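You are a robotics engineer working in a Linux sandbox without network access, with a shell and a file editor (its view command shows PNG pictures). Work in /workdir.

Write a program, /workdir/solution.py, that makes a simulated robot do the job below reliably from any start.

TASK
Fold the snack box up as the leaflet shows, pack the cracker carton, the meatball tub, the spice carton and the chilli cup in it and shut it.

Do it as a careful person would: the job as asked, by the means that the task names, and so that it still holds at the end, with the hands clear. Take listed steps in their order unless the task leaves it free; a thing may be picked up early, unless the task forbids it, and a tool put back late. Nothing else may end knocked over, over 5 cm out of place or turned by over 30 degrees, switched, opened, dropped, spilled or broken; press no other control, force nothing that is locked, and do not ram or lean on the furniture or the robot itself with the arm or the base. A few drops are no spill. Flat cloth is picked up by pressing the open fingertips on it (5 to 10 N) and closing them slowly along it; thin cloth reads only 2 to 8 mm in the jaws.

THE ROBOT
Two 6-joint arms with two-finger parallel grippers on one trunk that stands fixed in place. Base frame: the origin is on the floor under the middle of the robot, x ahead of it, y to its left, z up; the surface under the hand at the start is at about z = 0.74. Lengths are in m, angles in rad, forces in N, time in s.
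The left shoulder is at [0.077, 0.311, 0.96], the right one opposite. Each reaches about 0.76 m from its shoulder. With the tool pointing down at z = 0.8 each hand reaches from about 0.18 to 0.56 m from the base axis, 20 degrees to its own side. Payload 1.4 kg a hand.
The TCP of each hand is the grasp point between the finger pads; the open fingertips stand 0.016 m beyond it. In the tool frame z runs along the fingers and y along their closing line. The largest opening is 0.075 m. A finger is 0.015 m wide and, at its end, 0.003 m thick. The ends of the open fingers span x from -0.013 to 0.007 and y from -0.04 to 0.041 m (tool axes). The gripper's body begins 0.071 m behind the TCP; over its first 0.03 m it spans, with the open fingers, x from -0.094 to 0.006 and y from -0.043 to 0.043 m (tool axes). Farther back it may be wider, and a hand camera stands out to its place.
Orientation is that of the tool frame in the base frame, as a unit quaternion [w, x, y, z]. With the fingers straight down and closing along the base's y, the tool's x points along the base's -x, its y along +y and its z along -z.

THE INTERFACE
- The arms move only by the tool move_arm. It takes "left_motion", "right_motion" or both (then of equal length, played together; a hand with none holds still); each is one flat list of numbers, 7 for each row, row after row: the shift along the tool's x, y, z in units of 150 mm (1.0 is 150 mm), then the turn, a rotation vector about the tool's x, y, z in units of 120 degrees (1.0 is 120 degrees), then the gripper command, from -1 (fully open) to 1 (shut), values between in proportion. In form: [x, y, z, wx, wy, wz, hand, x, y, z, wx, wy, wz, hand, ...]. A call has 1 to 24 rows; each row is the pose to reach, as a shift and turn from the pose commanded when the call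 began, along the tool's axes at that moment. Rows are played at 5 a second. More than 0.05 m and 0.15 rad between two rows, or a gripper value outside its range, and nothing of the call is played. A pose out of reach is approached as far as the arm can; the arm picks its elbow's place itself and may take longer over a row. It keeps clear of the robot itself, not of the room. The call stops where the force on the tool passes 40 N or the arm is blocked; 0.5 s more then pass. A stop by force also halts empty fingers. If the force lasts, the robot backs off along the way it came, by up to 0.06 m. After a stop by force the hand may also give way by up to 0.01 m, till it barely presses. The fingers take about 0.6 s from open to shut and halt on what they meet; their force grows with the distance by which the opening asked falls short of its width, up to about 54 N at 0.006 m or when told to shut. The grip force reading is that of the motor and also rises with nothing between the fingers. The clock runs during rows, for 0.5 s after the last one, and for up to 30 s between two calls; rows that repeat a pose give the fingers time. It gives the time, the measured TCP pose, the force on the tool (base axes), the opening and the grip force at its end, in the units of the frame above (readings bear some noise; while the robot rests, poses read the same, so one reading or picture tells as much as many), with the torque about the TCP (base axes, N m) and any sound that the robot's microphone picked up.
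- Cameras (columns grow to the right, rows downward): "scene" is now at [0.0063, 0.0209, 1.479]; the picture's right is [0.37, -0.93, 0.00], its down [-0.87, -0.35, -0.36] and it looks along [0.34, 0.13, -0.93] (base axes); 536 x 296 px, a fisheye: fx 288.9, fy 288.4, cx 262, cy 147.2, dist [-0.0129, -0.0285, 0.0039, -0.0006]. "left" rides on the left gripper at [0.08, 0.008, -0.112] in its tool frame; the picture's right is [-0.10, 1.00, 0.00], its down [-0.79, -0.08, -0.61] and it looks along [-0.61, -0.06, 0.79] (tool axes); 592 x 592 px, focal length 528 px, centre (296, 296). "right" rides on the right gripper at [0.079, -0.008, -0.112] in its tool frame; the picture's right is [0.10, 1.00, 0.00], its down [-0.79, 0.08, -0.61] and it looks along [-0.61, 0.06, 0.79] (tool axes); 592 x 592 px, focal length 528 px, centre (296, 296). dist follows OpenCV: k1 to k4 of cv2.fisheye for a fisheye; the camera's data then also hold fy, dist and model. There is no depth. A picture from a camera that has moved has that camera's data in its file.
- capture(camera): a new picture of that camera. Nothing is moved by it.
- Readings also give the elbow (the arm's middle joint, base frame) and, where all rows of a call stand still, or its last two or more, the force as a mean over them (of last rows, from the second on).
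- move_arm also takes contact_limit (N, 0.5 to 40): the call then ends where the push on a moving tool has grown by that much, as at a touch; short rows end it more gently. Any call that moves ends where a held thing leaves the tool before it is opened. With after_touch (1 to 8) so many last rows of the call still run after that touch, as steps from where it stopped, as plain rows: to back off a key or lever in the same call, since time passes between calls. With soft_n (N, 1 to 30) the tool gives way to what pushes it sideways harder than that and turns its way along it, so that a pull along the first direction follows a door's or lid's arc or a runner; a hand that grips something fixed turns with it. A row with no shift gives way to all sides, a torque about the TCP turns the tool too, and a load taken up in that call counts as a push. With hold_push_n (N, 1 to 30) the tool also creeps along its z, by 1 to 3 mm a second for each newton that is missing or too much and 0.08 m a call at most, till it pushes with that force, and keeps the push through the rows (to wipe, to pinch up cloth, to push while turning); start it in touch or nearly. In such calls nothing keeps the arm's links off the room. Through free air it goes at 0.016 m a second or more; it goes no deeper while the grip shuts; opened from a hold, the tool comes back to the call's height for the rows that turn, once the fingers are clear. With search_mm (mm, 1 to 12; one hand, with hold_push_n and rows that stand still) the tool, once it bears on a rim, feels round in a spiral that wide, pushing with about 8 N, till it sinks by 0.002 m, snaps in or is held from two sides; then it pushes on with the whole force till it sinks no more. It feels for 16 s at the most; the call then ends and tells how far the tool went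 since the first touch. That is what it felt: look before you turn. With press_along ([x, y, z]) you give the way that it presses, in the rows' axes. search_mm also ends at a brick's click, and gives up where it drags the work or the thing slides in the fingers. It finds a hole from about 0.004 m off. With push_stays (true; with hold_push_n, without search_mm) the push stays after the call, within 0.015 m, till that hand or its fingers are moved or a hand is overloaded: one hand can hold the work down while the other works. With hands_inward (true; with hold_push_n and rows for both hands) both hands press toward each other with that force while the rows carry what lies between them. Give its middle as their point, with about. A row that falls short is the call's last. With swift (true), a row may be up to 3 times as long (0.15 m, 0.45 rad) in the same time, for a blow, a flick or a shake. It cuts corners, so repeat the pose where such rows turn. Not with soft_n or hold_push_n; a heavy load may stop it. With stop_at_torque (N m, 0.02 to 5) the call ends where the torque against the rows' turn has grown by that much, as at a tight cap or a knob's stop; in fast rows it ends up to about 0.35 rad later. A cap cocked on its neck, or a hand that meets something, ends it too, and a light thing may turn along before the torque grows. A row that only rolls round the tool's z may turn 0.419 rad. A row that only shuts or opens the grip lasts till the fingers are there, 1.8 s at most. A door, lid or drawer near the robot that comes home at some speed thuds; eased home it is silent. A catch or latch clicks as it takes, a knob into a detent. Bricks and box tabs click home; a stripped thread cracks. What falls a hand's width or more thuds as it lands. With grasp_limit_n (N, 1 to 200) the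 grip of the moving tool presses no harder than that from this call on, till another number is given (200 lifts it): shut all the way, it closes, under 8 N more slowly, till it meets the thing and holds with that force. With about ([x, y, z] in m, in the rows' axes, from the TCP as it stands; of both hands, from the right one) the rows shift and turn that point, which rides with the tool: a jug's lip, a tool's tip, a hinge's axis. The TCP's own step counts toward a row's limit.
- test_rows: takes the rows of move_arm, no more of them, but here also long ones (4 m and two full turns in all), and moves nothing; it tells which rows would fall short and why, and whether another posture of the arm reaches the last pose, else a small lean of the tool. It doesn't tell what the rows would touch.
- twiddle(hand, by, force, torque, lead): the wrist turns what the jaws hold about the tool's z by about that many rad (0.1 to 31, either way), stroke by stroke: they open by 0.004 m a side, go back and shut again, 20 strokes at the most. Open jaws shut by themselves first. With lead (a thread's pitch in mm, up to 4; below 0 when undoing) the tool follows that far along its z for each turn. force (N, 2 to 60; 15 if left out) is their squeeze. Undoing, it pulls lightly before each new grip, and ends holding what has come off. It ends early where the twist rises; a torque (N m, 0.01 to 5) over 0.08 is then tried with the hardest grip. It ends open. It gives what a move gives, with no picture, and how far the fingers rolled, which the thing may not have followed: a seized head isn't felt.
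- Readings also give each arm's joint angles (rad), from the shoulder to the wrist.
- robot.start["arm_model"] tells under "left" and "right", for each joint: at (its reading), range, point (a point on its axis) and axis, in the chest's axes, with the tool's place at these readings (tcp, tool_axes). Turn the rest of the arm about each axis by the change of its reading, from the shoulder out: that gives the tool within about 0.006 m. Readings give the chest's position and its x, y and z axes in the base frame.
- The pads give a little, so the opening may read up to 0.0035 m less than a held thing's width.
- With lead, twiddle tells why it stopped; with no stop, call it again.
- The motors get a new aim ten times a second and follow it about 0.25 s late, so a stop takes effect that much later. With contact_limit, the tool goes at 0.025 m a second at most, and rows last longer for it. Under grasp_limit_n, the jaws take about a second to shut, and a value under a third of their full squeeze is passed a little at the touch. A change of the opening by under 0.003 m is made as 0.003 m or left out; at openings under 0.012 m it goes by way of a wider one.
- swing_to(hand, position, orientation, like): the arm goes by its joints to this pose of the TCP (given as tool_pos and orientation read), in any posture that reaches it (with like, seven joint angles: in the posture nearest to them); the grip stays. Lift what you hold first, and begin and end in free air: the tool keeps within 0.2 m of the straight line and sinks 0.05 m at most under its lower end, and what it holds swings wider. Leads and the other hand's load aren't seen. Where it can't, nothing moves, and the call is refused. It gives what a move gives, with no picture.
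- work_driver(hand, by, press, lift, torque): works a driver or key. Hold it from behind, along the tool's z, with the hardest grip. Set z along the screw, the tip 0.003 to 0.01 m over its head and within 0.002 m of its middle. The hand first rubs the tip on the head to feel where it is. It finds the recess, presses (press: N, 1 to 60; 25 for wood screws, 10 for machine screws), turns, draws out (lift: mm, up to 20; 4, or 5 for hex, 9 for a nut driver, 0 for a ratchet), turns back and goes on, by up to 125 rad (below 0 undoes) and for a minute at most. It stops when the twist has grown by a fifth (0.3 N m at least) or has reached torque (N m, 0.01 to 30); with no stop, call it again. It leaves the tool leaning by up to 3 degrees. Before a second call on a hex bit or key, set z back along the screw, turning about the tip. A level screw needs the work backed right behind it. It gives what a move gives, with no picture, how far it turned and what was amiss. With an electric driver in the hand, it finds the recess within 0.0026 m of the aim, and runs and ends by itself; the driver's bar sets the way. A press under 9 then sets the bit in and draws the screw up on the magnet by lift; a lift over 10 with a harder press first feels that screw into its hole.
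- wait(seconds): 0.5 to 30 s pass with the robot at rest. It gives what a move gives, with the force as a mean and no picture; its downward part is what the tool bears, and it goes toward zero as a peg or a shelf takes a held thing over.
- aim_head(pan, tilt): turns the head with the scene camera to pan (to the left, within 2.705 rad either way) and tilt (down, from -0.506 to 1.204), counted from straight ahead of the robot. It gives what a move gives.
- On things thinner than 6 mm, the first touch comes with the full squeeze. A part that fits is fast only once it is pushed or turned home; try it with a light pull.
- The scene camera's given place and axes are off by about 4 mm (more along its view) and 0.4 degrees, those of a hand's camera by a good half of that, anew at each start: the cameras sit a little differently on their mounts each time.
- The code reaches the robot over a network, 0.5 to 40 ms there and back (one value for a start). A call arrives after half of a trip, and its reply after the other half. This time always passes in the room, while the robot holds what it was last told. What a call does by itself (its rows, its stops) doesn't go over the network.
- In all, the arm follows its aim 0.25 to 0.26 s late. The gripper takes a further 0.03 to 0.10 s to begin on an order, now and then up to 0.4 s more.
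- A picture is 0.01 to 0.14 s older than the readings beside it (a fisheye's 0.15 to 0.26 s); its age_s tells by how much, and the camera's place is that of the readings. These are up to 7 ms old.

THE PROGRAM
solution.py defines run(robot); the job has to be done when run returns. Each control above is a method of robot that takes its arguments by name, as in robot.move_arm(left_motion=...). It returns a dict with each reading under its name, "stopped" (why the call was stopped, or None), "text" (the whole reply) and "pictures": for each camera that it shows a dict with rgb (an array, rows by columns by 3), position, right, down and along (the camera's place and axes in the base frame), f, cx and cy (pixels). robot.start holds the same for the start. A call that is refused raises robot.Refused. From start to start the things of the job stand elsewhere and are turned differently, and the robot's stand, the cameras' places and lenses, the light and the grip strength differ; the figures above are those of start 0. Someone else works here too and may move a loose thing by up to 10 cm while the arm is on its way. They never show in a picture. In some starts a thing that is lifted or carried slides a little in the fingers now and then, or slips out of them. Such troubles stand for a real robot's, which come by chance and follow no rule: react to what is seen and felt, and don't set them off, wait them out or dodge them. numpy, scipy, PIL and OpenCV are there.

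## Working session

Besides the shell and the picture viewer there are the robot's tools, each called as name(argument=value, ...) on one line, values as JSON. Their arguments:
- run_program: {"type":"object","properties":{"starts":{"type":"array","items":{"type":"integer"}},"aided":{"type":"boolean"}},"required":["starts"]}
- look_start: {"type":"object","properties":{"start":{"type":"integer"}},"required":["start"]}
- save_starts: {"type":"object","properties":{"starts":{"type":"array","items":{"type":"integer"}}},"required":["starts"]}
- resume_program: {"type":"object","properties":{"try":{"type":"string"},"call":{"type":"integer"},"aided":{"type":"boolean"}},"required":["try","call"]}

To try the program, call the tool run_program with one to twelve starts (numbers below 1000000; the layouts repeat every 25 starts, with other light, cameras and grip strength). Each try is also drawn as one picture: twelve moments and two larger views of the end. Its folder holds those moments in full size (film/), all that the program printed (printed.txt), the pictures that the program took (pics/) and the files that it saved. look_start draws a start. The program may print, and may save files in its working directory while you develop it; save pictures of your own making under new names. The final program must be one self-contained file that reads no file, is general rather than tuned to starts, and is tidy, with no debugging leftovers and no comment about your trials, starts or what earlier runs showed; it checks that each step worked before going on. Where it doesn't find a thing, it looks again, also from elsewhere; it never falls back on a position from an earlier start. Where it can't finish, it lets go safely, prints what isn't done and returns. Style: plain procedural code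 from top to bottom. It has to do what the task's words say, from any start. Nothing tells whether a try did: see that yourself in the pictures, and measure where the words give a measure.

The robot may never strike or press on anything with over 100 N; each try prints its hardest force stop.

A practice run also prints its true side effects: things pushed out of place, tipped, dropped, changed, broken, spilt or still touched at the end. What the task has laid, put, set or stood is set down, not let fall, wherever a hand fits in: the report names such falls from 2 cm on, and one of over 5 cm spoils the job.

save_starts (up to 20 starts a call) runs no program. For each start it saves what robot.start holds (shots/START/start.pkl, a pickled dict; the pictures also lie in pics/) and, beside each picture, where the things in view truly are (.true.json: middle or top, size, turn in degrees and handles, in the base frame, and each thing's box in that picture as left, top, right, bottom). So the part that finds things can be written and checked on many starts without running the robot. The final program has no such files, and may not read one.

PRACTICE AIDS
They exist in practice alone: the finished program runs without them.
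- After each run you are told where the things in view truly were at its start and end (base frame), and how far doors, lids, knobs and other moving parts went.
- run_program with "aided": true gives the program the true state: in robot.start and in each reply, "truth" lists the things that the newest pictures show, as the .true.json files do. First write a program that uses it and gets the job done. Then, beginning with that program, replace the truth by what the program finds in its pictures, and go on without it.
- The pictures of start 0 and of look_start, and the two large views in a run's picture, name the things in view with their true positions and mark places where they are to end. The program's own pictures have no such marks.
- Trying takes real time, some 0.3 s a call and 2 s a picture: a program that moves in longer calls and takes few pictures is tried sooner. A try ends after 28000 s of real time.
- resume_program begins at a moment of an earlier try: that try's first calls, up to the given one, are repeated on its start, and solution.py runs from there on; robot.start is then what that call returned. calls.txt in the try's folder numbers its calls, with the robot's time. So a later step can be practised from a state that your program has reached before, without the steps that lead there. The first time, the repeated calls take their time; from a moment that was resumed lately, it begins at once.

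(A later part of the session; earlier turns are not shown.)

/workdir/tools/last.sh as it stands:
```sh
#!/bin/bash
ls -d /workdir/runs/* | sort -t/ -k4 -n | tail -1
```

View /workdir/runs/137_start118/film.png

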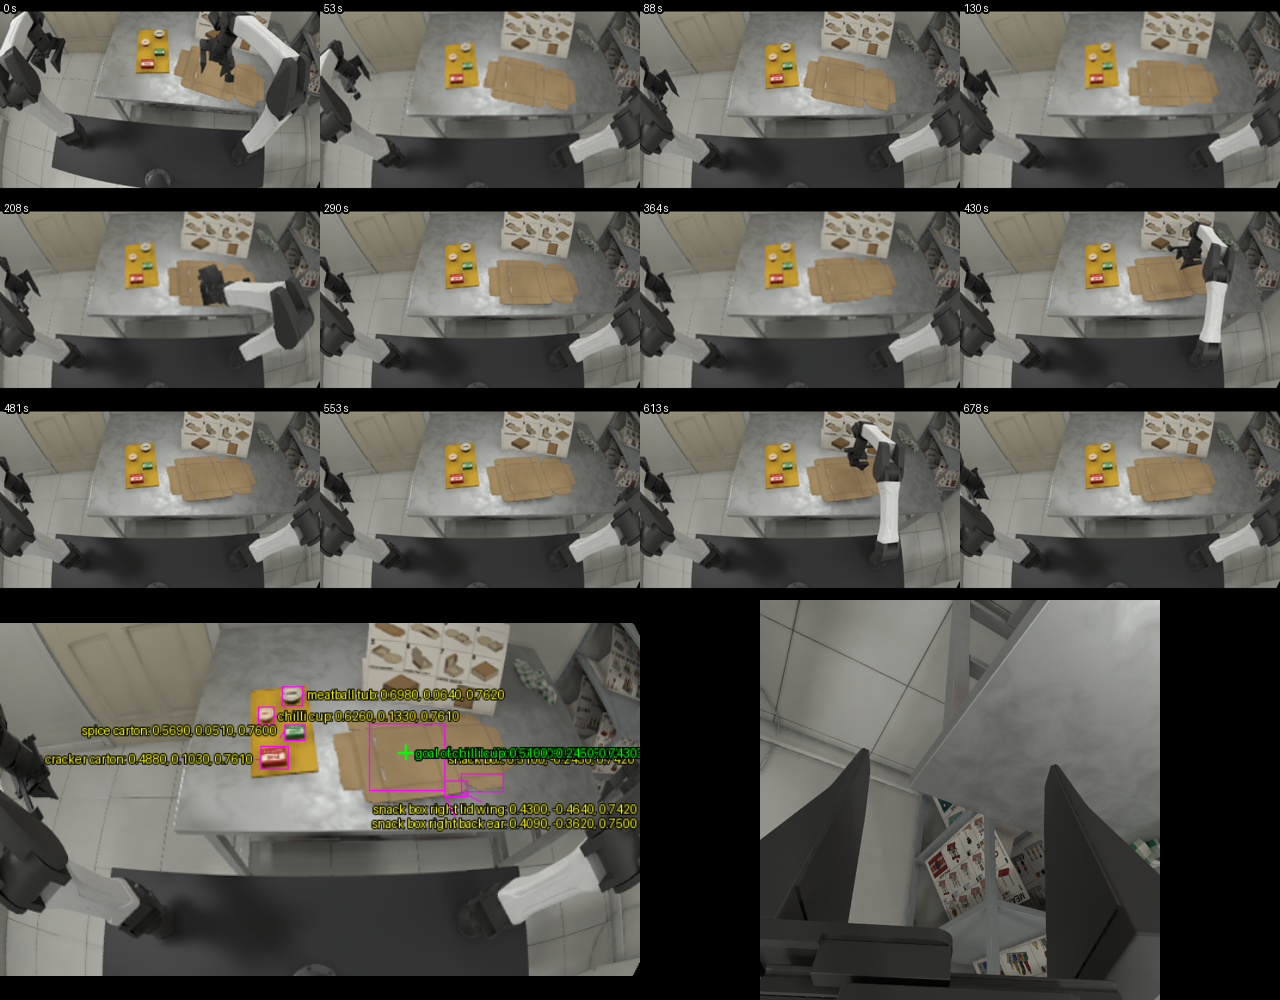

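View /workdir/runs/137_start122/film.png

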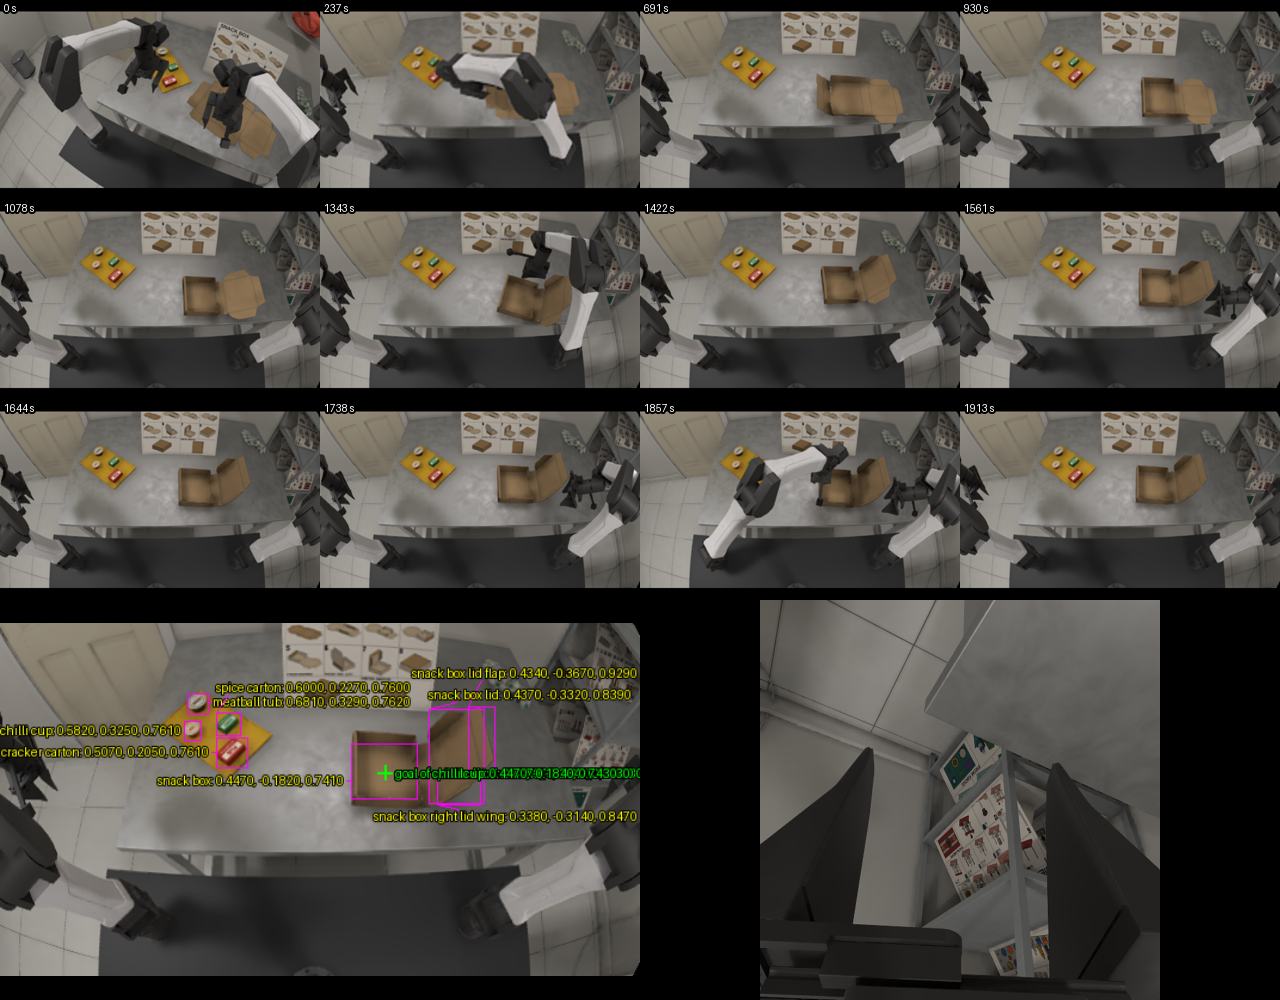

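```bash
cd /workdir && sed -n '640,870p' runs/137_start122/calls.txt | awk '{printf "%s:%s:%s ", $1,$2,substr($4,1,3)} END{print ""}'; ls runs/*/log.txt | tail -40 | tr '\n' ' '
```

```text
640:1381.0:mov 641:1383.4:mov 642:1386.6:mov 643:1386.6:cap 644:1387.8:mov 645:1393.5:mov 646:1394.6:mov 647:1394.6:cap 648:1396.9:mov 649:1398.3:mov 650:1399.2:mov 651:1400.4:mov 652:1401.7:mov 653:1407.1:mov 654:1407.8:mov 655:1408.8:mov 656:1409.7:mov 657:1410.9:mov 658:1412.0:mov 659:1413.4:mov 660:1418.2:mov 661:1422.2:mov 662:1422.3:cap 663:1427.3:mov 664:1430.2:mov 665:1430.3:cap 666:1435.9:mov 667:1437.0:mov 668:1437.1:cap 669:1442.6:mov 670:1443.5:mov 671:1447.8:mov 672:1450.8:mov 673:1450.8:cap 674:1452.0:mov 675:1457.4:mov 676:1458.5:mov 677:1458.6:cap 678:1460.9:mov 679:1462.2:mov 680:1463.3:mov 681:1464.4:mov 682:1465.9:mov 683:1471.3:mov 684:1472.2:mov 685:1473.2:mov 686:1474.3:mov 687:1475.5:mov 688:1476.8:mov 689:1481.8:mov 690:1484.2:mov 691:1484.2:cap 692:1489.5:mov 693:1492.4:mov 694:1492.5:cap 695:1498.0:mov 696:1499.0:mov 697:1499.0:cap 698:1504.5:mov 699:1505.2:mov 700:1508.5:mov 701:1514.0:mov 702:1516.1:mov 703:1516.2:cap 704:1517.3:mov 705:1518.8:mov 706:1521.1:mov 707:1522.3:mov 708:1523.6:mov 709:1529.0:mov 710:1530.2:mov 711:1530.2:cap 712:1534.4:mov 713:1539.9:mov 714:1541.5:mov 715:1541.5:cap 716:1546.6:mov 717:1546.7:cap 718:1552.2:mov 719:1553.1:mov 720:1560.2:mov 721:1560.9:mov 722:1561.0:cap 723:1562.1:mov 724:1567.9:mov 725:1569.1:mov 726:1569.2:cap 727:1571.3:mov 728:1572.7:mov 729:1573.6:mov 730:1575.0:mov 731:1580.4:mov 732:1581.1:mov 733:1583.3:mov 734:1584.4:mov 735:1585.4:mov 736:1586.5:mov 737:1587.9:mov 738:1592.7:mov 739:1596.5:mov 740:1596.5:cap 741:1605.1:mov 742:1607.4:mov 743:1607.5:cap 744:1611.5:mov 745:1611.5:cap 746:1617.0:mov 747:1620.2:mov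 748:1625.9:mov 749:1629.2:mov 750:1629.3:cap 751:1630.4:mov 752:1631.8:mov 753:1633.9:mov 754:1635.1:mov 755:1636.4:mov 756:1641.9:mov 757:1643.6:mov 758:1643.7:cap 759:1648.0:mov 760:1653.5:mov 761:1656.5:mov 762:1656.5:cap 763:1659.7:mov 764:1659.7:cap 765:1665.2:mov 766:1666.5:mov 767:1673.4:mov 768:1674.2:mov 769:1674.2:cap 770:1675.4:mov 771:1680.8:mov 772:1681.9:mov 773:1682.0:cap 774:1684.3:mov 775:1685.7:mov 776:1686.6:mov 777:1688.0:mov 778:1693.4:mov 779:1694.1:mov 780:1696.3:mov 781:1697.4:mov 782:1698.6:mov 783:1699.7:mov 784:1701.1:mov 785:1706.1:mov 786:1710.1:mov 787:1710.1:cap 788:1717.2:mov 789:1717.2:cap 790:1722.1:mov 791:1722.1:cap 792:1727.6:mov 793:1729.0:mov 794:1737.0:mov 795:1737.8:mov 796:1737.8:cap 797:1739.0:mov 798:1744.5:mov 799:1745.6:mov 800:1745.7:cap 801:1747.9:mov 802:1749.3:mov 803:1750.2:mov 804:1751.5:mov 805:1756.9:mov 806:1757.7:mov 807:1759.8:mov 808:1761.0:mov 809:1761.9:mov 810:1763.1:mov 811:1764.4:mov 812:1769.5:mov 813:1773.4:mov 814:1773.5:cap 815:1780.0:mov 816:1780.0:cap 817:1784.8:mov 818:1784.8:cap 819:1790.3:mov 820:1791.6:mov 821:1794.8:mov 822:1800.2:mov 823:1801.0:mov 824:1801.0:cap 825:1802.2:mov 826:1803.5:mov 827:1806.5:mov 828:1807.7:mov 829:1809.0:mov 830:1814.5:mov 831:1817.0:mov 832:1817.1:cap 833:1821.5:mov 834:1827.0:mov 835:1829.8:mov 836:1829.8:cap 837:1833.4:mov 838:1833.5:cap 839:1838.9:mov 840:1842.3:mov 841:1848.7:mov 842:1849.4:mov 843:1849.4:cap 844:1850.6:mov 845:1856.0:mov 846:1857.2:mov 847:1857.2:cap 848:1859.4:mov 849:1860.7:mov 850:1861.7:mov 851:1863.0:mov 852:1868.4:mov 853:1869.1:mov 854:1871.3:mov 855:1872.4:mov 856:1873.4:mov 857:1874.5:mov 858:1875.9:mov 859:1880.9:mov 860:1884.7:mov 861:1884.7:cap 862:1893.5:mov 863:1895.4:mov 864:1895.5:cap 865:1899.5:mov 866:1899.5:cap 867:1905.0:mov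 868:1907.9:mov 869:1911.7:mov 870:1913.0:mov 
71:Run 137 (sol_136, unaided 112-123): 10/12. FAILED 118 (near side not caught twice, then slide blocked x7, 2x 40 N) and 122 (near wing stays at 46). 112: 5 retries in shutting; 117: held thing left tool; 115 missed ear. Last ten = 8/10 -> must go on. Machine
runs/128_start2/log.txt runs/128_start22/log.txt runs/128_start5/log.txt runs/128_start9/log.txt runs/129_start1001/log.txt runs/129_start1002/log.txt runs/129_start1004/log.txt runs/129_start1005/log.txt runs/129_start1006/log.txt runs/129_start1007/log.txt runs/129_start1009/log.txt runs/129_start1011/log.txt runs/129_start1012/log.txt runs/129_start1015/log.txt runs/129_start1018/log.txt runs/129_start1019/log.txt runs/130_start1000/log.txt runs/130_start1003/log.txt runs/130_start1010/log.txt runs/130_start1013/log.txt runs/130_start1014/log.txt runs/130_start1016/log.txt runs/130_start1017/log.txt runs/130_start1020/log.txt runs/130_start1021/log.txt runs/130_start1022/log.txt runs/130_start1023/log.txt runs/130_start1024/log.txt runs/133_start1100/log.txt runs/133_start1102/log.txt runs/133_start1104/log.txt runs/133_start1106/log.txt runs/133_start1108/log.txt runs/133_start1110/log.txt runs/133_start1112/log.txt runs/133_start1114/log.txt runs/133_start1116/log.txt runs/133_start1118/log.txt runs/133_start1120/log.txt runs/133_start1122/log.txt 
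```

```bash
cd /workdir && for r in 109 110 111 127 128 129 130 133; do echo -n "$r n=$(ls -d runs/${r}_* 2>/dev/null| wc -l): "; grep -h "^END" runs/${r}_*/log.txt 2>/dev/null | awk '{printf "%s/%s ", $2,$5}'; echo; done; echo; grep -h -A1 "turn_wing near" runs/1[12][0-9]_*/log.txt runs/130_*/log.txt | grep -o "BW=.*" | cut -c1-130 | head -70; ls -la runs/130_start1022 runs/129_start1018
```

```text
109 n=6: 530/1311s 984/2648s 903/2499s 932/2459s 907/2422s 942/2493s 
110 n=10: 1006/2830s 913/2600s 911/2596s 12/24s 910/2562s 923/2540s 959/2636s 946/2682s 922/2589s 917/2497s 
111 n=8: 967/2906s 926/2595s 913/2545s 971/2715s 946/2764s 896/2608s 900/2650s 884/2486s 
127 n=12: 923/2778s 897/2684s 949/2898s 1005/3003s 883/2736s 945/2835s 934/2786s 935/2813s 936/2787s 903/2710s 944/2792s 916/2734s 
128 n=6: 530/2042s 561/2157s 602/2232s 325/1214s 510/1548s 500/1554s 
129 n=12: 1283/4017s 1250/4315s 1223/4124s 1201/3633s 1087/3344s 1117/3497s 1324/4293s 1264/4110s 1280/4139s 1347/4248s 1095/3237s 1270/4213s 
130 n=12: 1137/3464s 1410/4209s 1346/4178s 1163/3679s 1108/3356s 1136/3576s 1332/4133s 1371/4050s 1314/4009s 1329/4134s 1313/3889s 1152/3654s 
133 n=12: 1494/3522s 1497/3595s 1466/3463s 1432/3389s 1569/3763s 1551/3710s 390/859s 1571/3790s 1509/3433s 1528/3629s 1502/3622s 1517/3758s 

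BW=31 L=35 Wf=90 Wn=54 LF=-1 box 415 -188 y-3 z0 t0 | off [0.8 0.2 0.4] {'Wn': -8} 33s
BW=33 L=36 Wf=90 Wn=54 LF=-1 box 425 -184 y-2 z0 t0 | off [ 1.3 -0.4 -0.6]  30s
BW=34 L=37 Wf=90 Wn=92 LF=1 box 436 -180 y0 z0 t0 | off [ 1.7 -1.5 -0.8]  30s
BW=34 L=35 Wf=90 Wn=54 LF=-1 box 431 -193 y-4 z0 t0 | off [0.2 0.1 0.1] {'LF': 4} 32s
BW=35 L=36 Wf=90 Wn=92 box 444 -186 y-2 z0 t0 | off [ 1.2 -2.6 -0.4] {'LF': 4} 26s
BW=33 L=36 Wf=93 Wn=54 LF=-1 box 421 -185 y-3 z0 t0 | off [ 1.7  0.7 -0.2] {'WT': -5, 'IW': 5} 32s
BW=33 L=37 Wf=93 Wn=90 box 435 -177 y-2 z0 t0 | off [ 2.9  0.  -0. ] {'WT': -5, 'IW': 5} 25s
BW=25 L=36 Wf=91 Wn=54 LF=-1 box 418 -197 y-3 z0 t0 | off [ 1.2 -2.  -0.8]  33s
BW=27 L=37 Wf=91 Wn=92 box 430 -195 y-2 z0 t0 | off [ 0.5 -0.7 -0.4]  26s
BW=34 L=34 Wf=90 Wn=54 LF=-1 box 429 -188 y-4 z0 t0 | off [-0.  -0.4  0.6] {'WT': -5, 'IW': 5} 29s
BW=35 L=36 Wf=90 Wn=92 LF=1 box 441 -186 y-2 z0 t0 | off [-1.  -0.8  0.2] {'WT': -5, 'IW': 4} 28s
BW=32 L=36 Wf=91 Wn=54 LF=-1 box 426 -184 y-3 z0 t0 | off [ 1.2 -0.7  0.1] {'Wn': -12, 'Wf': -4} 29s
BW=30 L=36 Wf=91 Wn=56 LF=-2 box 425 -181 y-3 z0 t0 | off [ 2.1 -0.9  0.2]  32s
BW=30 L=37 Wf=91 Wn=91 box 437 -177 y-1 z0 t0 | off [-0.   0.  -0.1] {'LF': -7} 31s
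BW=22 L=39 Wf=91 Wn=54 LF=-1 box 424 -182 y-4 z0 t0 | off [ 1.7 -1.3 -0.7] {'L': 3, 'LF': -3} 35s
BW=24 L=39 Wf=91 Wn=88 box 434 -177 y-3 z0 t0 | off [ 1.2  0.7 -0.5]  24s
BW=30 L=40 Wf=91 Wn=54 LF=-1 box 429 -185 y-2 z0 t0 | off [ 0.7  0.5 -0.7] {'IW': 3} 33s
BW=31 L=40 Wf=91 Wn=92 box 441 -182 y0 z0 t0 | off [ 0.5 -0.  -0.5] {'IW': 3, 'Wf': -4} 29s
BW=31 L=34 Wf=91 Wn=54 LF=-1 box 431 -184 y-4 z0 t0 | off [1.5 0.1 0.6]  35s
BW=34 L=35 Wf=91 Wn=61 LF=-1 box 440 -169 y-3 z0 t0 | off [ 1.8 -0.7  0.4]  31s
BW=32 L=36 Wf=91 Wn=54 LF=-1 box 415 -185 y-3 z0 t0 | off [0.8 0.  0.1] {'Wn': -8} 39s
BW=35 L=38 Wf=91 Wn=54 LF=-1 box 426 -177 y-1 z0 t0 | off [ 0.8 -0.1 -0.2]  26s
BW=34 L=35 Wf=91 Wn=54 LF=-1 box 418 -187 y-3 z0 t0 | off [ 0.3 -0.9 -0.8]  40s
BW=34 L=36 Wf=91 Wn=91 box 430 -181 y-1 z0 t0 | off [ 0.1 -0.3 -0.6] {'Wf': -4} 26s
BW=31 L=38 Wf=95 Wn=54 LF=-1 box 424 -195 y-3 z0 t0 | off [ 1.9 -0.7  0.2]  31s
BW=32 L=38 Wf=95 Wn=92 LF=1 box 433 -191 y-1 z0 t0 | off [ 1.5 -0.6  0.4]  33s
BW=32 L=35 Wf=95 Wn=54 LF=-1 box 427 -193 y-3 z0 t0 | off [ 0.6 -0.3 -0.1]  27s
BW=36 L=35 Wf=95 Wn=54 LF=-1 box 438 -183 y-1 z0 t0 | off [ 1.2  0.  -0.2]  33s
BW=34 L=38 Wf=91 Wn=54 LF=-1 box 429 -191 y-3 z0 t0 | off [ 1.1 -0.8 -0.5]  37s
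BW=33 L=37 Wf=90 Wn=88 box 436 -180 y-3 z0 t0 | off [ 0.4 -0.1 -0. ]  27s
BW=35 L=35 Wf=91 Wn=54 LF=-1 box 428 -196 y-4 z0 t0 | off [ 1.1  1.3 -0.2] {'WT': -4, 'IW': 4} 35s
BW=34 L=38 Wf=91 Wn=90 box 440 -190 y-2 z0 t0 | off [ 1.6  0.7 -0.2] {'WT': -3, 'IW': 4} 32s
BW=32 L=38 Wf=91 Wn=54 LF=-1 box 423 -177 y-4 z0 t0 | off [ 1.7 -2.   0.6]  34s
BW=33 L=36 Wf=91 Wn=90 box 434 -170 y-3 z0 t0 | off [ 0.6 -0.5  0.9]  33s
BW=33 L=32 Wf=92 Wn=54 LF=-1 box 411 -198 y-3 z0 t0 | off [ 0.2 -1.2 -0.4] {'WT': -6, 'IW': 6} 37s
BW=33 L=32 Wf=92 Wn=89 box 419 -191 y-3 z0 t0 | off [0.5 0.6 0.1] {'WT': -6, 'IW': 6, 'Wf': -3} 33s
BW=32 L=38 Wf=92 Wn=54 LF=-1 box 417 -183 y-4 z0 t0 | off [ 0.6 -0.6 -0.1]  36s
BW=31 L=38 Wf=91 Wn=88 box 430 -174 y-3 z0 t0 | off [ 1.  -0.4  0. ]  29s
BW=28 L=39 Wf=91 Wn=54 LF=-1 box 415 -185 y-3 z0 t0 | off [ 1.3 -0.1  0.3] {'IW': 3, 'Wn': -8} 34s
BW=30 L=40 Wf=91 Wn=54 LF=-1 box 423 -176 y-2 z0 t0 | off [ 1.8 -0.3  0.4] {'IW': 3} 38s
BW=27 L=37 Wf=91 Wn=54 LF=-2 box 420 -196 y-3 z0 t0 | off [0.5 0.2 0.3] {'Wn': -7} 33s
BW=29 L=39 Wf=91 Wn=54 LF=-1 box 433 -192 y-1 z0 t0 | off [ 0.2 -0.3  0. ]  35s
BW=33 L=36 Wf=95 Wn=54 LF=-1 box 428 -192 y-3 z0 t0 | off [ 0.7 -0.8 -0.1] {'WT': -5, 'IW': 5} 36s
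BW=34 L=36 Wf=95 Wn=90 box 440 -184 y-1 z0 t0 | off [ 1.1 -0.6 -0.6] {'WT': -5, 'IW': 5} 55s
BW=32 L=38 Wf=90 Wn=54 LF=-1 box 423 -192 y-3 z0 t0 | off [ 1.2  0.9 -0.4]  34s
BW=31 L=37 Wf=90 Wn=86 box 434 -179 y-2 z0 t0 | off [ 1.   0.4 -0.6] {'Wf': -4} 35s
BW=33 L=33 Wf=91 Wn=54 LF=-1 box 427 -193 y-4 z0 t0 | off [ 0.9 -1.3 -0. ] {'WT': -4, 'IW': 4} 36s
BW=32 L=35 Wf=91 Wn=90 LF=-1 box 437 -188 y-3 z0 t0 | off [ 1.7 -0.6 -0.1] {'WT': -3, 'IW': 4} 30s
BW=30 L=37 Wf=91 Wn=54 LF=-1 box 422 -195 y-4 z0 t0 | off [-0.3 -1.9  0.5] {'WT': -6, 'IW': 6} 39s
BW=33 L=36 Wf=91 Wn=92 box 432 -191 y-3 z0 t0 | off [ 0.1 -1.8  0.2] {'WT': -5, 'IW': 6} 36s
BW=29 L=38 Wf=91 Wn=54 LF=-1 box 428 -190 y-3 z0 t0 | off [ 1.6 -0.6 -0.4] {'Wn': -5} 34s
BW=31 L=39 Wf=91 Wn=54 LF=-1 box 442 -184 y-2 z0 t0 | off [ 1.5 -0.2  0.1]  26s
BW=35 L=32 Wf=92 Wn=54 LF=-1 box 428 -194 y-2 z0 t0 | off [-0.  -0.8 -0.4]  59s
BW=32 L=36 Wf=90 Wn=54 LF=-1 box 423 -196 y-3 z0 t0 | off [ 0.8 -0.4 -1.1]  35s
BW=33 L=38 Wf=90 Wn=77 LF=-1 box 435 -190 y-2 z0 t0 | off [-0.2  0.2 -0.6] {'IW': 3} 31s
BW=33 L=35 Wf=91 Wn=54 LF=-1 box 433 -190 y-3 z0 t0 | off [ 0.3  0.5 -0.1] {'WT': -4, 'IW': 4, 'LF': 3} 34s
BW=35 L=36 Wf=91 Wn=91 LF=1 box 445 -187 y-1 z0 t0 | off [ 0.7  0.7 -0.8] {'WT': -4, 'IW': 4} 35s
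BW=34 L=35 Wf=91 Wn=54 LF=-1 box 423 -191 y-3 z0 t0 | off [-0.5 -0.2  0.4]  38s
BW=34 L=37 Wf=91 Wn=92 box 435 -186 y-2 z0 t0 | off [ 0.2 -1.5  0.5]  37s
BW=31 L=37 Wf=92 Wn=54 LF=-1 box 420 -187 y-4 z0 t0 | off [0.5 1.2 0. ]  35s
BW=32 L=38 Wf=92 Wn=93 box 431 -180 y-2 z0 t0 | off [ 1.2 -0.7 -1. ]  38s
BW=33 L=39 Wf=91 Wn=54 LF=-1 box 420 -192 y-3 z0 t0 | off [ 2.  -0.8  0.2] {'WT': -4, 'IW': 4} 43s
BW=34 L=40 Wf=90 Wn=91 box 430 -189 y-2 z0 t0 | off [ 1.  -0.2  0.6] {'WT': -4, 'IW': 4} 42s
BW=34 L=34 Wf=91 Wn=54 LF=-1 box 423 -191 y-3 z0 t0 | off [ 2.3 -0.7 -0.2] {'WT': -4, 'IW': 4} 44s
BW=35 L=35 Wf=91 Wn=91 box 438 -187 y-1 z0 t0 | off [ 0.7 -0.3 -0. ] {'WT': -4, 'IW': 4} 34s
BW=35 L=36 Wf=91 Wn=54 LF=-1 box 427 -190 y-3 z0 t0 | off [ 1.3  0.6 -0.2]  42s
BW=34 L=38 Wf=91 Wn=91 LF=1 box 439 -184 y-2 z0 t0 | off [ 0.8 -0.4  0.6] {'IW': 3} 37s
BW=29 L=40 Wf=91 Wn=55 LF=-1 box 423 -185 y-3 z0 t0 | off [ 1.  -0.4 -0. ]  39s
BW=30 L=39 Wf=91 Wn=91 box 433 -175 y-2 z0 t0 | off [ 1.5 -0.  -0.1]  37s
BW=30 L=37 Wf=91 Wn=54 LF=-1 box 412 -189 y-3 z0 t0 | off [ 1.1 -1.  -0.3]  51s
runs/129_start1018:
total 66332
drwxr-xr-x   2 agent agent     4096 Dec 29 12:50 .
drwxr-xr-x 361 agent agent    12288 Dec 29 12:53 ..
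-rw-r--r--   1 agent agent    23317 Jan  1  1970 calls.txt
-rw-r--r--   1 agent agent  1190085 Jan  1  1970 film.png
-rw-r--r--   1 agent agent  1422513 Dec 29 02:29 fit060.pkl
-rw-r--r--   1 agent agent  1463696 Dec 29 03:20 fit1093.pkl
-rw-r--r--   1 agent agent  1432390 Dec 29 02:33 fit146.pkl
-rw-r--r--   1 agent agent  1444568 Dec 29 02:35 fit173.pkl
-rw-r--r--   1 agent agent  1434198 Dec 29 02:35 fit189.pkl
-rw-r--r--   1 agent agent  1446500 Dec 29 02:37 fit221.pkl
-rw-r--r--   1 agent agent  1428401 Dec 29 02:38 fit248.pkl
-rw-r--r--   1 agent agent  1437763 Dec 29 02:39 fit273.pkl
-rw-r--r--   1 agent agent  1431494 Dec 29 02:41 fit298.pkl
-rw-r--r--   1 agent agent  1445159 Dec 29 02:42 fit329.pkl
-rw-r--r--   1 agent agent  1433319 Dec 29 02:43 fit345.pkl
-rw-r--r--   1 agent agent  1434053 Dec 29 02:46 fit407.pkl
-rw-r--r--   1 agent agent  1446662 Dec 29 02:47 fit434.pkl
-rw-r--r--   1 agent agent  1440521 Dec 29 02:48 fit455.pkl
-rw-r--r--   1 agent agent  1427903 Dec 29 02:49 fit480.pkl
-rw-r--r--   1 agent agent  1440503 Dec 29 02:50 fit501.pkl
-rw-r--r--   1 agent agent  1435403 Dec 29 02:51 fit520.pkl
-rw-r--r--   1 agent agent  1445079 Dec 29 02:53 fit547.pkl
-rw-r--r--   1 agent agent  1438154 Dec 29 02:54 fit566.pkl
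-rw-r--r--   1 agent agent  1430070 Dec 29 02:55 fit596.pkl
-rw-r--r--   1 agent agent  1434425 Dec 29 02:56 fit622.pkl
-rw-r--r--   1 agent agent  1468564 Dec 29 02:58 fit642.pkl
-rw-r--r--   1 agent agent  1451637 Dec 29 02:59 fit672.pkl
-rw-r--r--   1 agent agent  1442685 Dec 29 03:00 fit698.pkl
-rw-r--r--   1 agent agent  1457837 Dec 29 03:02 fit726.pkl
-rw-r--r--   1 agent agent  1457165 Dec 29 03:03 fit746.pkl
-rw-r--r--   1 agent agent  1450751 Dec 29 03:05 fit774.pkl
-rw-r--r--   1 agent agent  1472657 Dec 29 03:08 fit839.pkl
-rw-r--r--   1 agent agent  1472381 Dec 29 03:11 fit899.pkl
-rw-r--r--   1 agent agent  1491086 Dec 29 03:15 fit969.pkl
-rw-r--r--   1 agent agent  5544469 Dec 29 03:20 log.pkl
-rw-r--r--   1 agent agent     8471 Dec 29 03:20 log.txt
-rw-r--r--   1 agent agent  2532587 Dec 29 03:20 marks.pkl
-rw-r--r--   1 agent agent        0 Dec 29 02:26 printed.txt
-rw-r--r--   1 agent agent 15164560 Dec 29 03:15 rec.pkl
-rw-r--r--   1 agent agent       69 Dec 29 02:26 solution.py

runs/130_start1022:
total 70344
drwxr-xr-x   2 agent agent     4096 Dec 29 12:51 .
drwxr-xr-x 361 agent agent    12288 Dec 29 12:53 ..
-rw-r--r--   1 agent agent    28645 Jan  1  1970 calls.txt
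-rw-r--r--   1 agent agent  1146957 Jan  1  1970 film.png
-rw-r--r--   1 agent agent  1364585 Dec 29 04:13 fit064.pkl
-rw-r--r--   1 agent agent  1417354 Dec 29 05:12 fit1168.pkl
-rw-r--r--   1 agent agent  1411931 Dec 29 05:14 fit1227.pkl
-rw-r--r--   1 agent agent  1407765 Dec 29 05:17 fit1327.pkl
-rw-r--r--   1 agent agent  1360671 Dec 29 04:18 fit149.pkl
-rw-r--r--   1 agent agent  1360000 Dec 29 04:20 fit175.pkl
-rw-r--r--   1 agent agent  1370811 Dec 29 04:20 fit191.pkl
-rw-r--r--   1 agent agent  1349434 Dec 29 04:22 fit222.pkl
-rw-r--r--   1 agent agent  1368113 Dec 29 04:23 fit248.pkl
-rw-r--r--   1 agent agent  1368470 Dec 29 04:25 fit273.pkl
-rw-r--r--   1 agent agent  1386512 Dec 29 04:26 fit299.pkl
-rw-r--r--   1 agent agent  1367567 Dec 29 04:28 fit331.pkl
-rw-r--r--   1 agent agent  1386549 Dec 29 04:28 fit347.pkl
-rw-r--r--   1 agent agent  1370111 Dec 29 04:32 fit416.pkl
-rw-r--r--   1 agent agent  1371556 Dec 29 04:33 fit442.pkl
-rw-r--r--   1 agent agent  1375890 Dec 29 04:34 fit463.pkl
-rw-r--r--   1 agent agent  1387323 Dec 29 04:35 fit488.pkl
-rw-r--r--   1 agent agent  1373163 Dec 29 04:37 fit509.pkl
-rw-r--r--   1 agent agent  1344633 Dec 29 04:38 fit528.pkl
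-rw-r--r--   1 agent agent  1371562 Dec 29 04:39 fit556.pkl
-rw-r--r--   1 agent agent  1377472 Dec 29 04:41 fit577.pkl
-rw-r--r--   1 agent agent  1371125 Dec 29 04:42 fit605.pkl
-rw-r--r--   1 agent agent  1375132 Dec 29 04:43 fit630.pkl
-rw-r--r--   1 agent agent  1377626 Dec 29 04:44 fit650.pkl
-rw-r--r--   1 agent agent  1385747 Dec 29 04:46 fit678.pkl
-rw-r--r--   1 agent agent  1379683 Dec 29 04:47 fit704.pkl
-rw-r--r--   1 agent agent  1384449 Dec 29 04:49 fit730.pkl
-rw-r--r--   1 agent agent  1386264 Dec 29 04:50 fit750.pkl
-rw-r--r--   1 agent agent  1406153 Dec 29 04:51 fit773.pkl
-rw-r--r--   1 agent agent  1394034 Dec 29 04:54 fit814.pkl
-rw-r--r--   1 agent agent  1397892 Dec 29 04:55 fit849.pkl
-rw-r--r--   1 agent agent  1394539 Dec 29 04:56 fit869.pkl
-rw-r--r--   1 agent agent  1408669 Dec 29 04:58 fit900.pkl
-rw-r--r--   1 agent agent  1405725 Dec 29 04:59 fit919.pkl
-rw-r--r--   1 agent agent  1403298 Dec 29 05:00 fit954.pkl
-rw-r--r--   1 agent agent  1416757 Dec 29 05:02 fit995.pkl
-rw-r--r--   1 agent agent  6754841 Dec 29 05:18 log.pkl
-rw-r--r--   1 agent agent    11961 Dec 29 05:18 log.txt
-rw-r--r--   1 agent agent  2924807 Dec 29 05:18 marks.pkl
-rw-r--r--   1 agent agent        0 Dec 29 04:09 printed.txt
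-rw-r--r--   1 agent agent 11275745 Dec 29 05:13 rec.pkl
-rw-r--r--   1 agent agent       69 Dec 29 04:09 solution.py
```

```bash
cd /workdir && grep -H -A2 "raise_side near" runs/1[012][0-9]_*/log.txt runs/130_*/log.txt | grep -v "^--" | grep -i "again\|>>" | cut -c1-220 | head -30; echo; cat runs/129_start1018/log.txt | head -24 | cut -c1-200; cat tools/lg.sh tools/hl.py | head -40
```

```text
runs/102_start18/log.txt-  >> 249 raise_side:67 stopped in row 8 (right hand): the held thing left the tool; the commanded pose is now the measured one
runs/106_start18/log.txt:# 147 raise_side near Trying again: the jaws did not catch the near side
runs/106_start18/log.txt:# 196 raise_side near Trying again: the jaws did not catch the near side
runs/106_start18/log.txt-  >> 257 raise_side:41 stopped in row 17 (right hand): the held thing left the tool; the commanded pose is now the measured one
runs/106_start18/log.txt-Trying again: the jaws did not catch the near side
runs/110_start22/log.txt-  >> 183 fold_sides:105>raise_side:48 stopped in row 19 (left hand): the arm was blocked (hand on something outside); the commanded pose is now the 
runs/110_start22/log.txt-Trying again: the right or left arm stopped: stopped in row 19 (left hand): the arm was blocked (hand on something outside); the commanded pose is now the measured one

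6 survey edge 297 board low -6 leaflet [ 655.8 -556. ] [ 714.2 -140. ] box [ 498.  -227.   -12.6]  box 496 -228 y-13 z0 t0
20 cal left 5 (923, 1059) joints [ 0.1 -0.1  0.4  3.5 -0.3  0.3] base [22.6  1.5  2.4] lag [0.1 0.6 0.4 0.2 0.3 0.5] nudge 0.17 51s
34 cal right 6 (852, 935) joints [-1.   0.   0.5 -4.  -3.  -0.5] base [-7.2  0.6  3.5] lag [0.3 0.4 0.4 0.3 0.3 0.4] nudge 0.29 38s
# 36 shift_box [ 473. -243.    0.] 60 t=137 Sn=1 Ebn=1 box 474 -245 y0 z1 t0 | off [ 2.   0.2 -0.8]  27s
84 cal left 11 (2226, 2633) joints [-0.1  0.9 -0.4  3.3 -0.3  0.2] base [19.   1.8  6.4] lag [0.2 0.8 0.3 0.2 0.3 0.4] nudge 0.47 83s
108 cal right 11 (1659, 1798) joints [-0.8 -0.2  0.  -3.2 -2.9 -0.3] base [-8.9 -0.7  0.2] lag [0.1 0.4 0.2 0.3 0.2 0.2] nudge 0.37 79s
# 110 lift_side near 146 t=316 Sn=16 Eff=1 Efn=1 Ebn=1 box 477 -247 y0 z1 t0 | off [-0.1 -0.1  0.8]  25s
# 146 raise_side near 173 t=379 Sn=79 Eff=1 Efn=-1 Ebn=-1 box 487 -247 y2 z1 t0 | off [-0.6  0.7  0.8]  25s
# 173 shift_box [ 380. -243.    0.] 189 t=415 Sn=79 Eff=1 Efn=-1 Ebn=-1 box 380 -245 y0 z1 t0 | off [-0.7  1.   0.6]  21s
# 189 lift_side far 221 t=476 Sf=22 Sn=79 Eff=1 Efn=-1 WT=1 Ebn=-1 box 373 -249 y-3 z1 t0 | off [ 0.5  0.5 -0.1]  24s
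# 221 raise_side far 248 t=537 Sf=80 Sn=79 Eff=-3 Efn=-1 WT=1 Ebf=-3 Ebn=-1 box 369 -254 y-5 z1 t0 | off [1.  0.5 0.2] {'Eff': 4} 25s
# 248 turn_front_ear far 273 t=595 Sf=81 Sn=79 Eff=75 Efn=-1 Ebf=-3 Ebn=-1 box 374 -258 y-5 z1 t0 | off [0.1 0.5 0.8]  27s
# 273 turn_front_ear near 298 t=652 Sf=81 Sn=79 Eff=75 Efn=75 Ebf=-3 Ebn=-1 box 373 -258 y-5 z1 t0 | off [-0.2  0.3  0.1]  25s
# 298 raise_front_wall 329 t=714 Sf=81 Sn=75 Eff=77 Efn=75 FW=44 WT=10 IW=1 Ebf=-2 Ebn=-1 box 373 -260 y-5 z1 t0 | off [-0.1 -0.1  0.3]  26s
# 329 shift_box [ 372. -200.    0.] 345 t=748 Sf=80 Sn=75 Eff=76 Efn=75 FW=43 WT=10 IW=1 Ebf=-2 Ebn=-1 box 368 -202 y0 z1 t0 | off [0.6 0.3 0.4] {'WT': -3} 19s
# 345 roll_front_wall 
  >> 393 roll_front_wall:168>seat_tabs:196 heard: click, click
407 t=835 Sf=89 Sn=89 Eff=90 Efn=90 FW=90 WT=81 IW=98 Ebf=-2 Ebn=-1 box 369 -201 y0 z1 t0 | off [ 0.3 -1.   0.4] {'Efn': -14, 'Eff': -13} 25s
# 407 turn_back_ear far 434 t=899 Sf=91 Sn=89 Eff=90 Efn=90 FW=90 WT=81 IW=98 Ebf=75 Ebn=-1 box 370 -206 y-1 z1 t0 | off [ 0.6 -1.5  0.7]  28s
# 434 flatten_back_ear far 455 t=948 Sf=90 Sn=89 Eff=90 Efn=90 FW=90 WT=83 IW=96 Ebf=93 Ebn=-1 box 368 -212 y-2 z1 t0 | off [ 1.2 -0.2  0.2]  24s
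# 455 turn_back_ear near 480 t=1003 Sf=90 Sn=89 Eff=90 Efn=90 FW=90 WT=84 IW=96 Ebf=93 Ebn=76 box 368 -217 y-4 z1 t0 | off [-0.5 -0.6  0.6]  23s
# 480 flatten_back_ear near 501 t=1054 Sf=90 Sn=89 Eff=90 Efn=90 FW=89 WT=86 IW=94 Ebf=93 Ebn=92 box 371 -216 y-2 z1 t0 | off [ 0.3 -0.6  0.8] {'WT': -4, 'IW': 5} 28s
# 501 raise_back_wall 520 t=1102 Sf=92 Sn=89 Eff=90 Efn=90 FW=89 WT=86 IW=94 Ebf=92 Ebn=91 BW=28 box 374 -219 y-2 z0 t0 | off [0.2 0.5 0.5] {'WT': -4, 'IW': 5} 31s
# 520 raise_lid 547 t=1170 Sf=92 Sn=89 Eff=90 Efn=90 FW=89 WT=86 IW=93 Ebf=92 Ebn=91 BW=35 L=35 box 377 -224 y-1 z0 t0 | off [ 0.6 -2.3 -0.4] {'WT': -5, 'IW': 5} 41s
#!/bin/bash
cat $(/workdir/tools/last.sh)/log.txt | sed 's/[A-Za-z]*=-\?[0-9]*? //g; s/ t0//; s/ r tip//; s/  */ /g' | sed "s/[A-Za-z]*=-\?[01] //g" | cut -c1-${1:-220}
import sys,glob,pickle; sys.path.insert(0,'/workdir/exp')
from dev import *
run=sorted(glob.glob('/workdir/runs/'+(sys.argv[3] if len(sys.argv)>3 else '')+'*'))[-1]
L=pickle.load(open(run+'/log.pkl','rb')); M=pickle.load(open(run+'/marks.pkl','rb')); S.update(M[max(M)][0])
for e in L:
    if int(sys.argv[1])<=e['n']<=int(sys.argv[2]) and 'left_tool_pos' in e:
        S['reply']=e; b=e['truth']['snack box']
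        print(e['n'],'t %.1f'%e['time_s'],'L',read_tip('left'),e['left_wrist_force'],'R',read_tip('right'),e['right_wrist_force'],'box',[round(1000*c) for c in b['centre']],b['yaw'])
```

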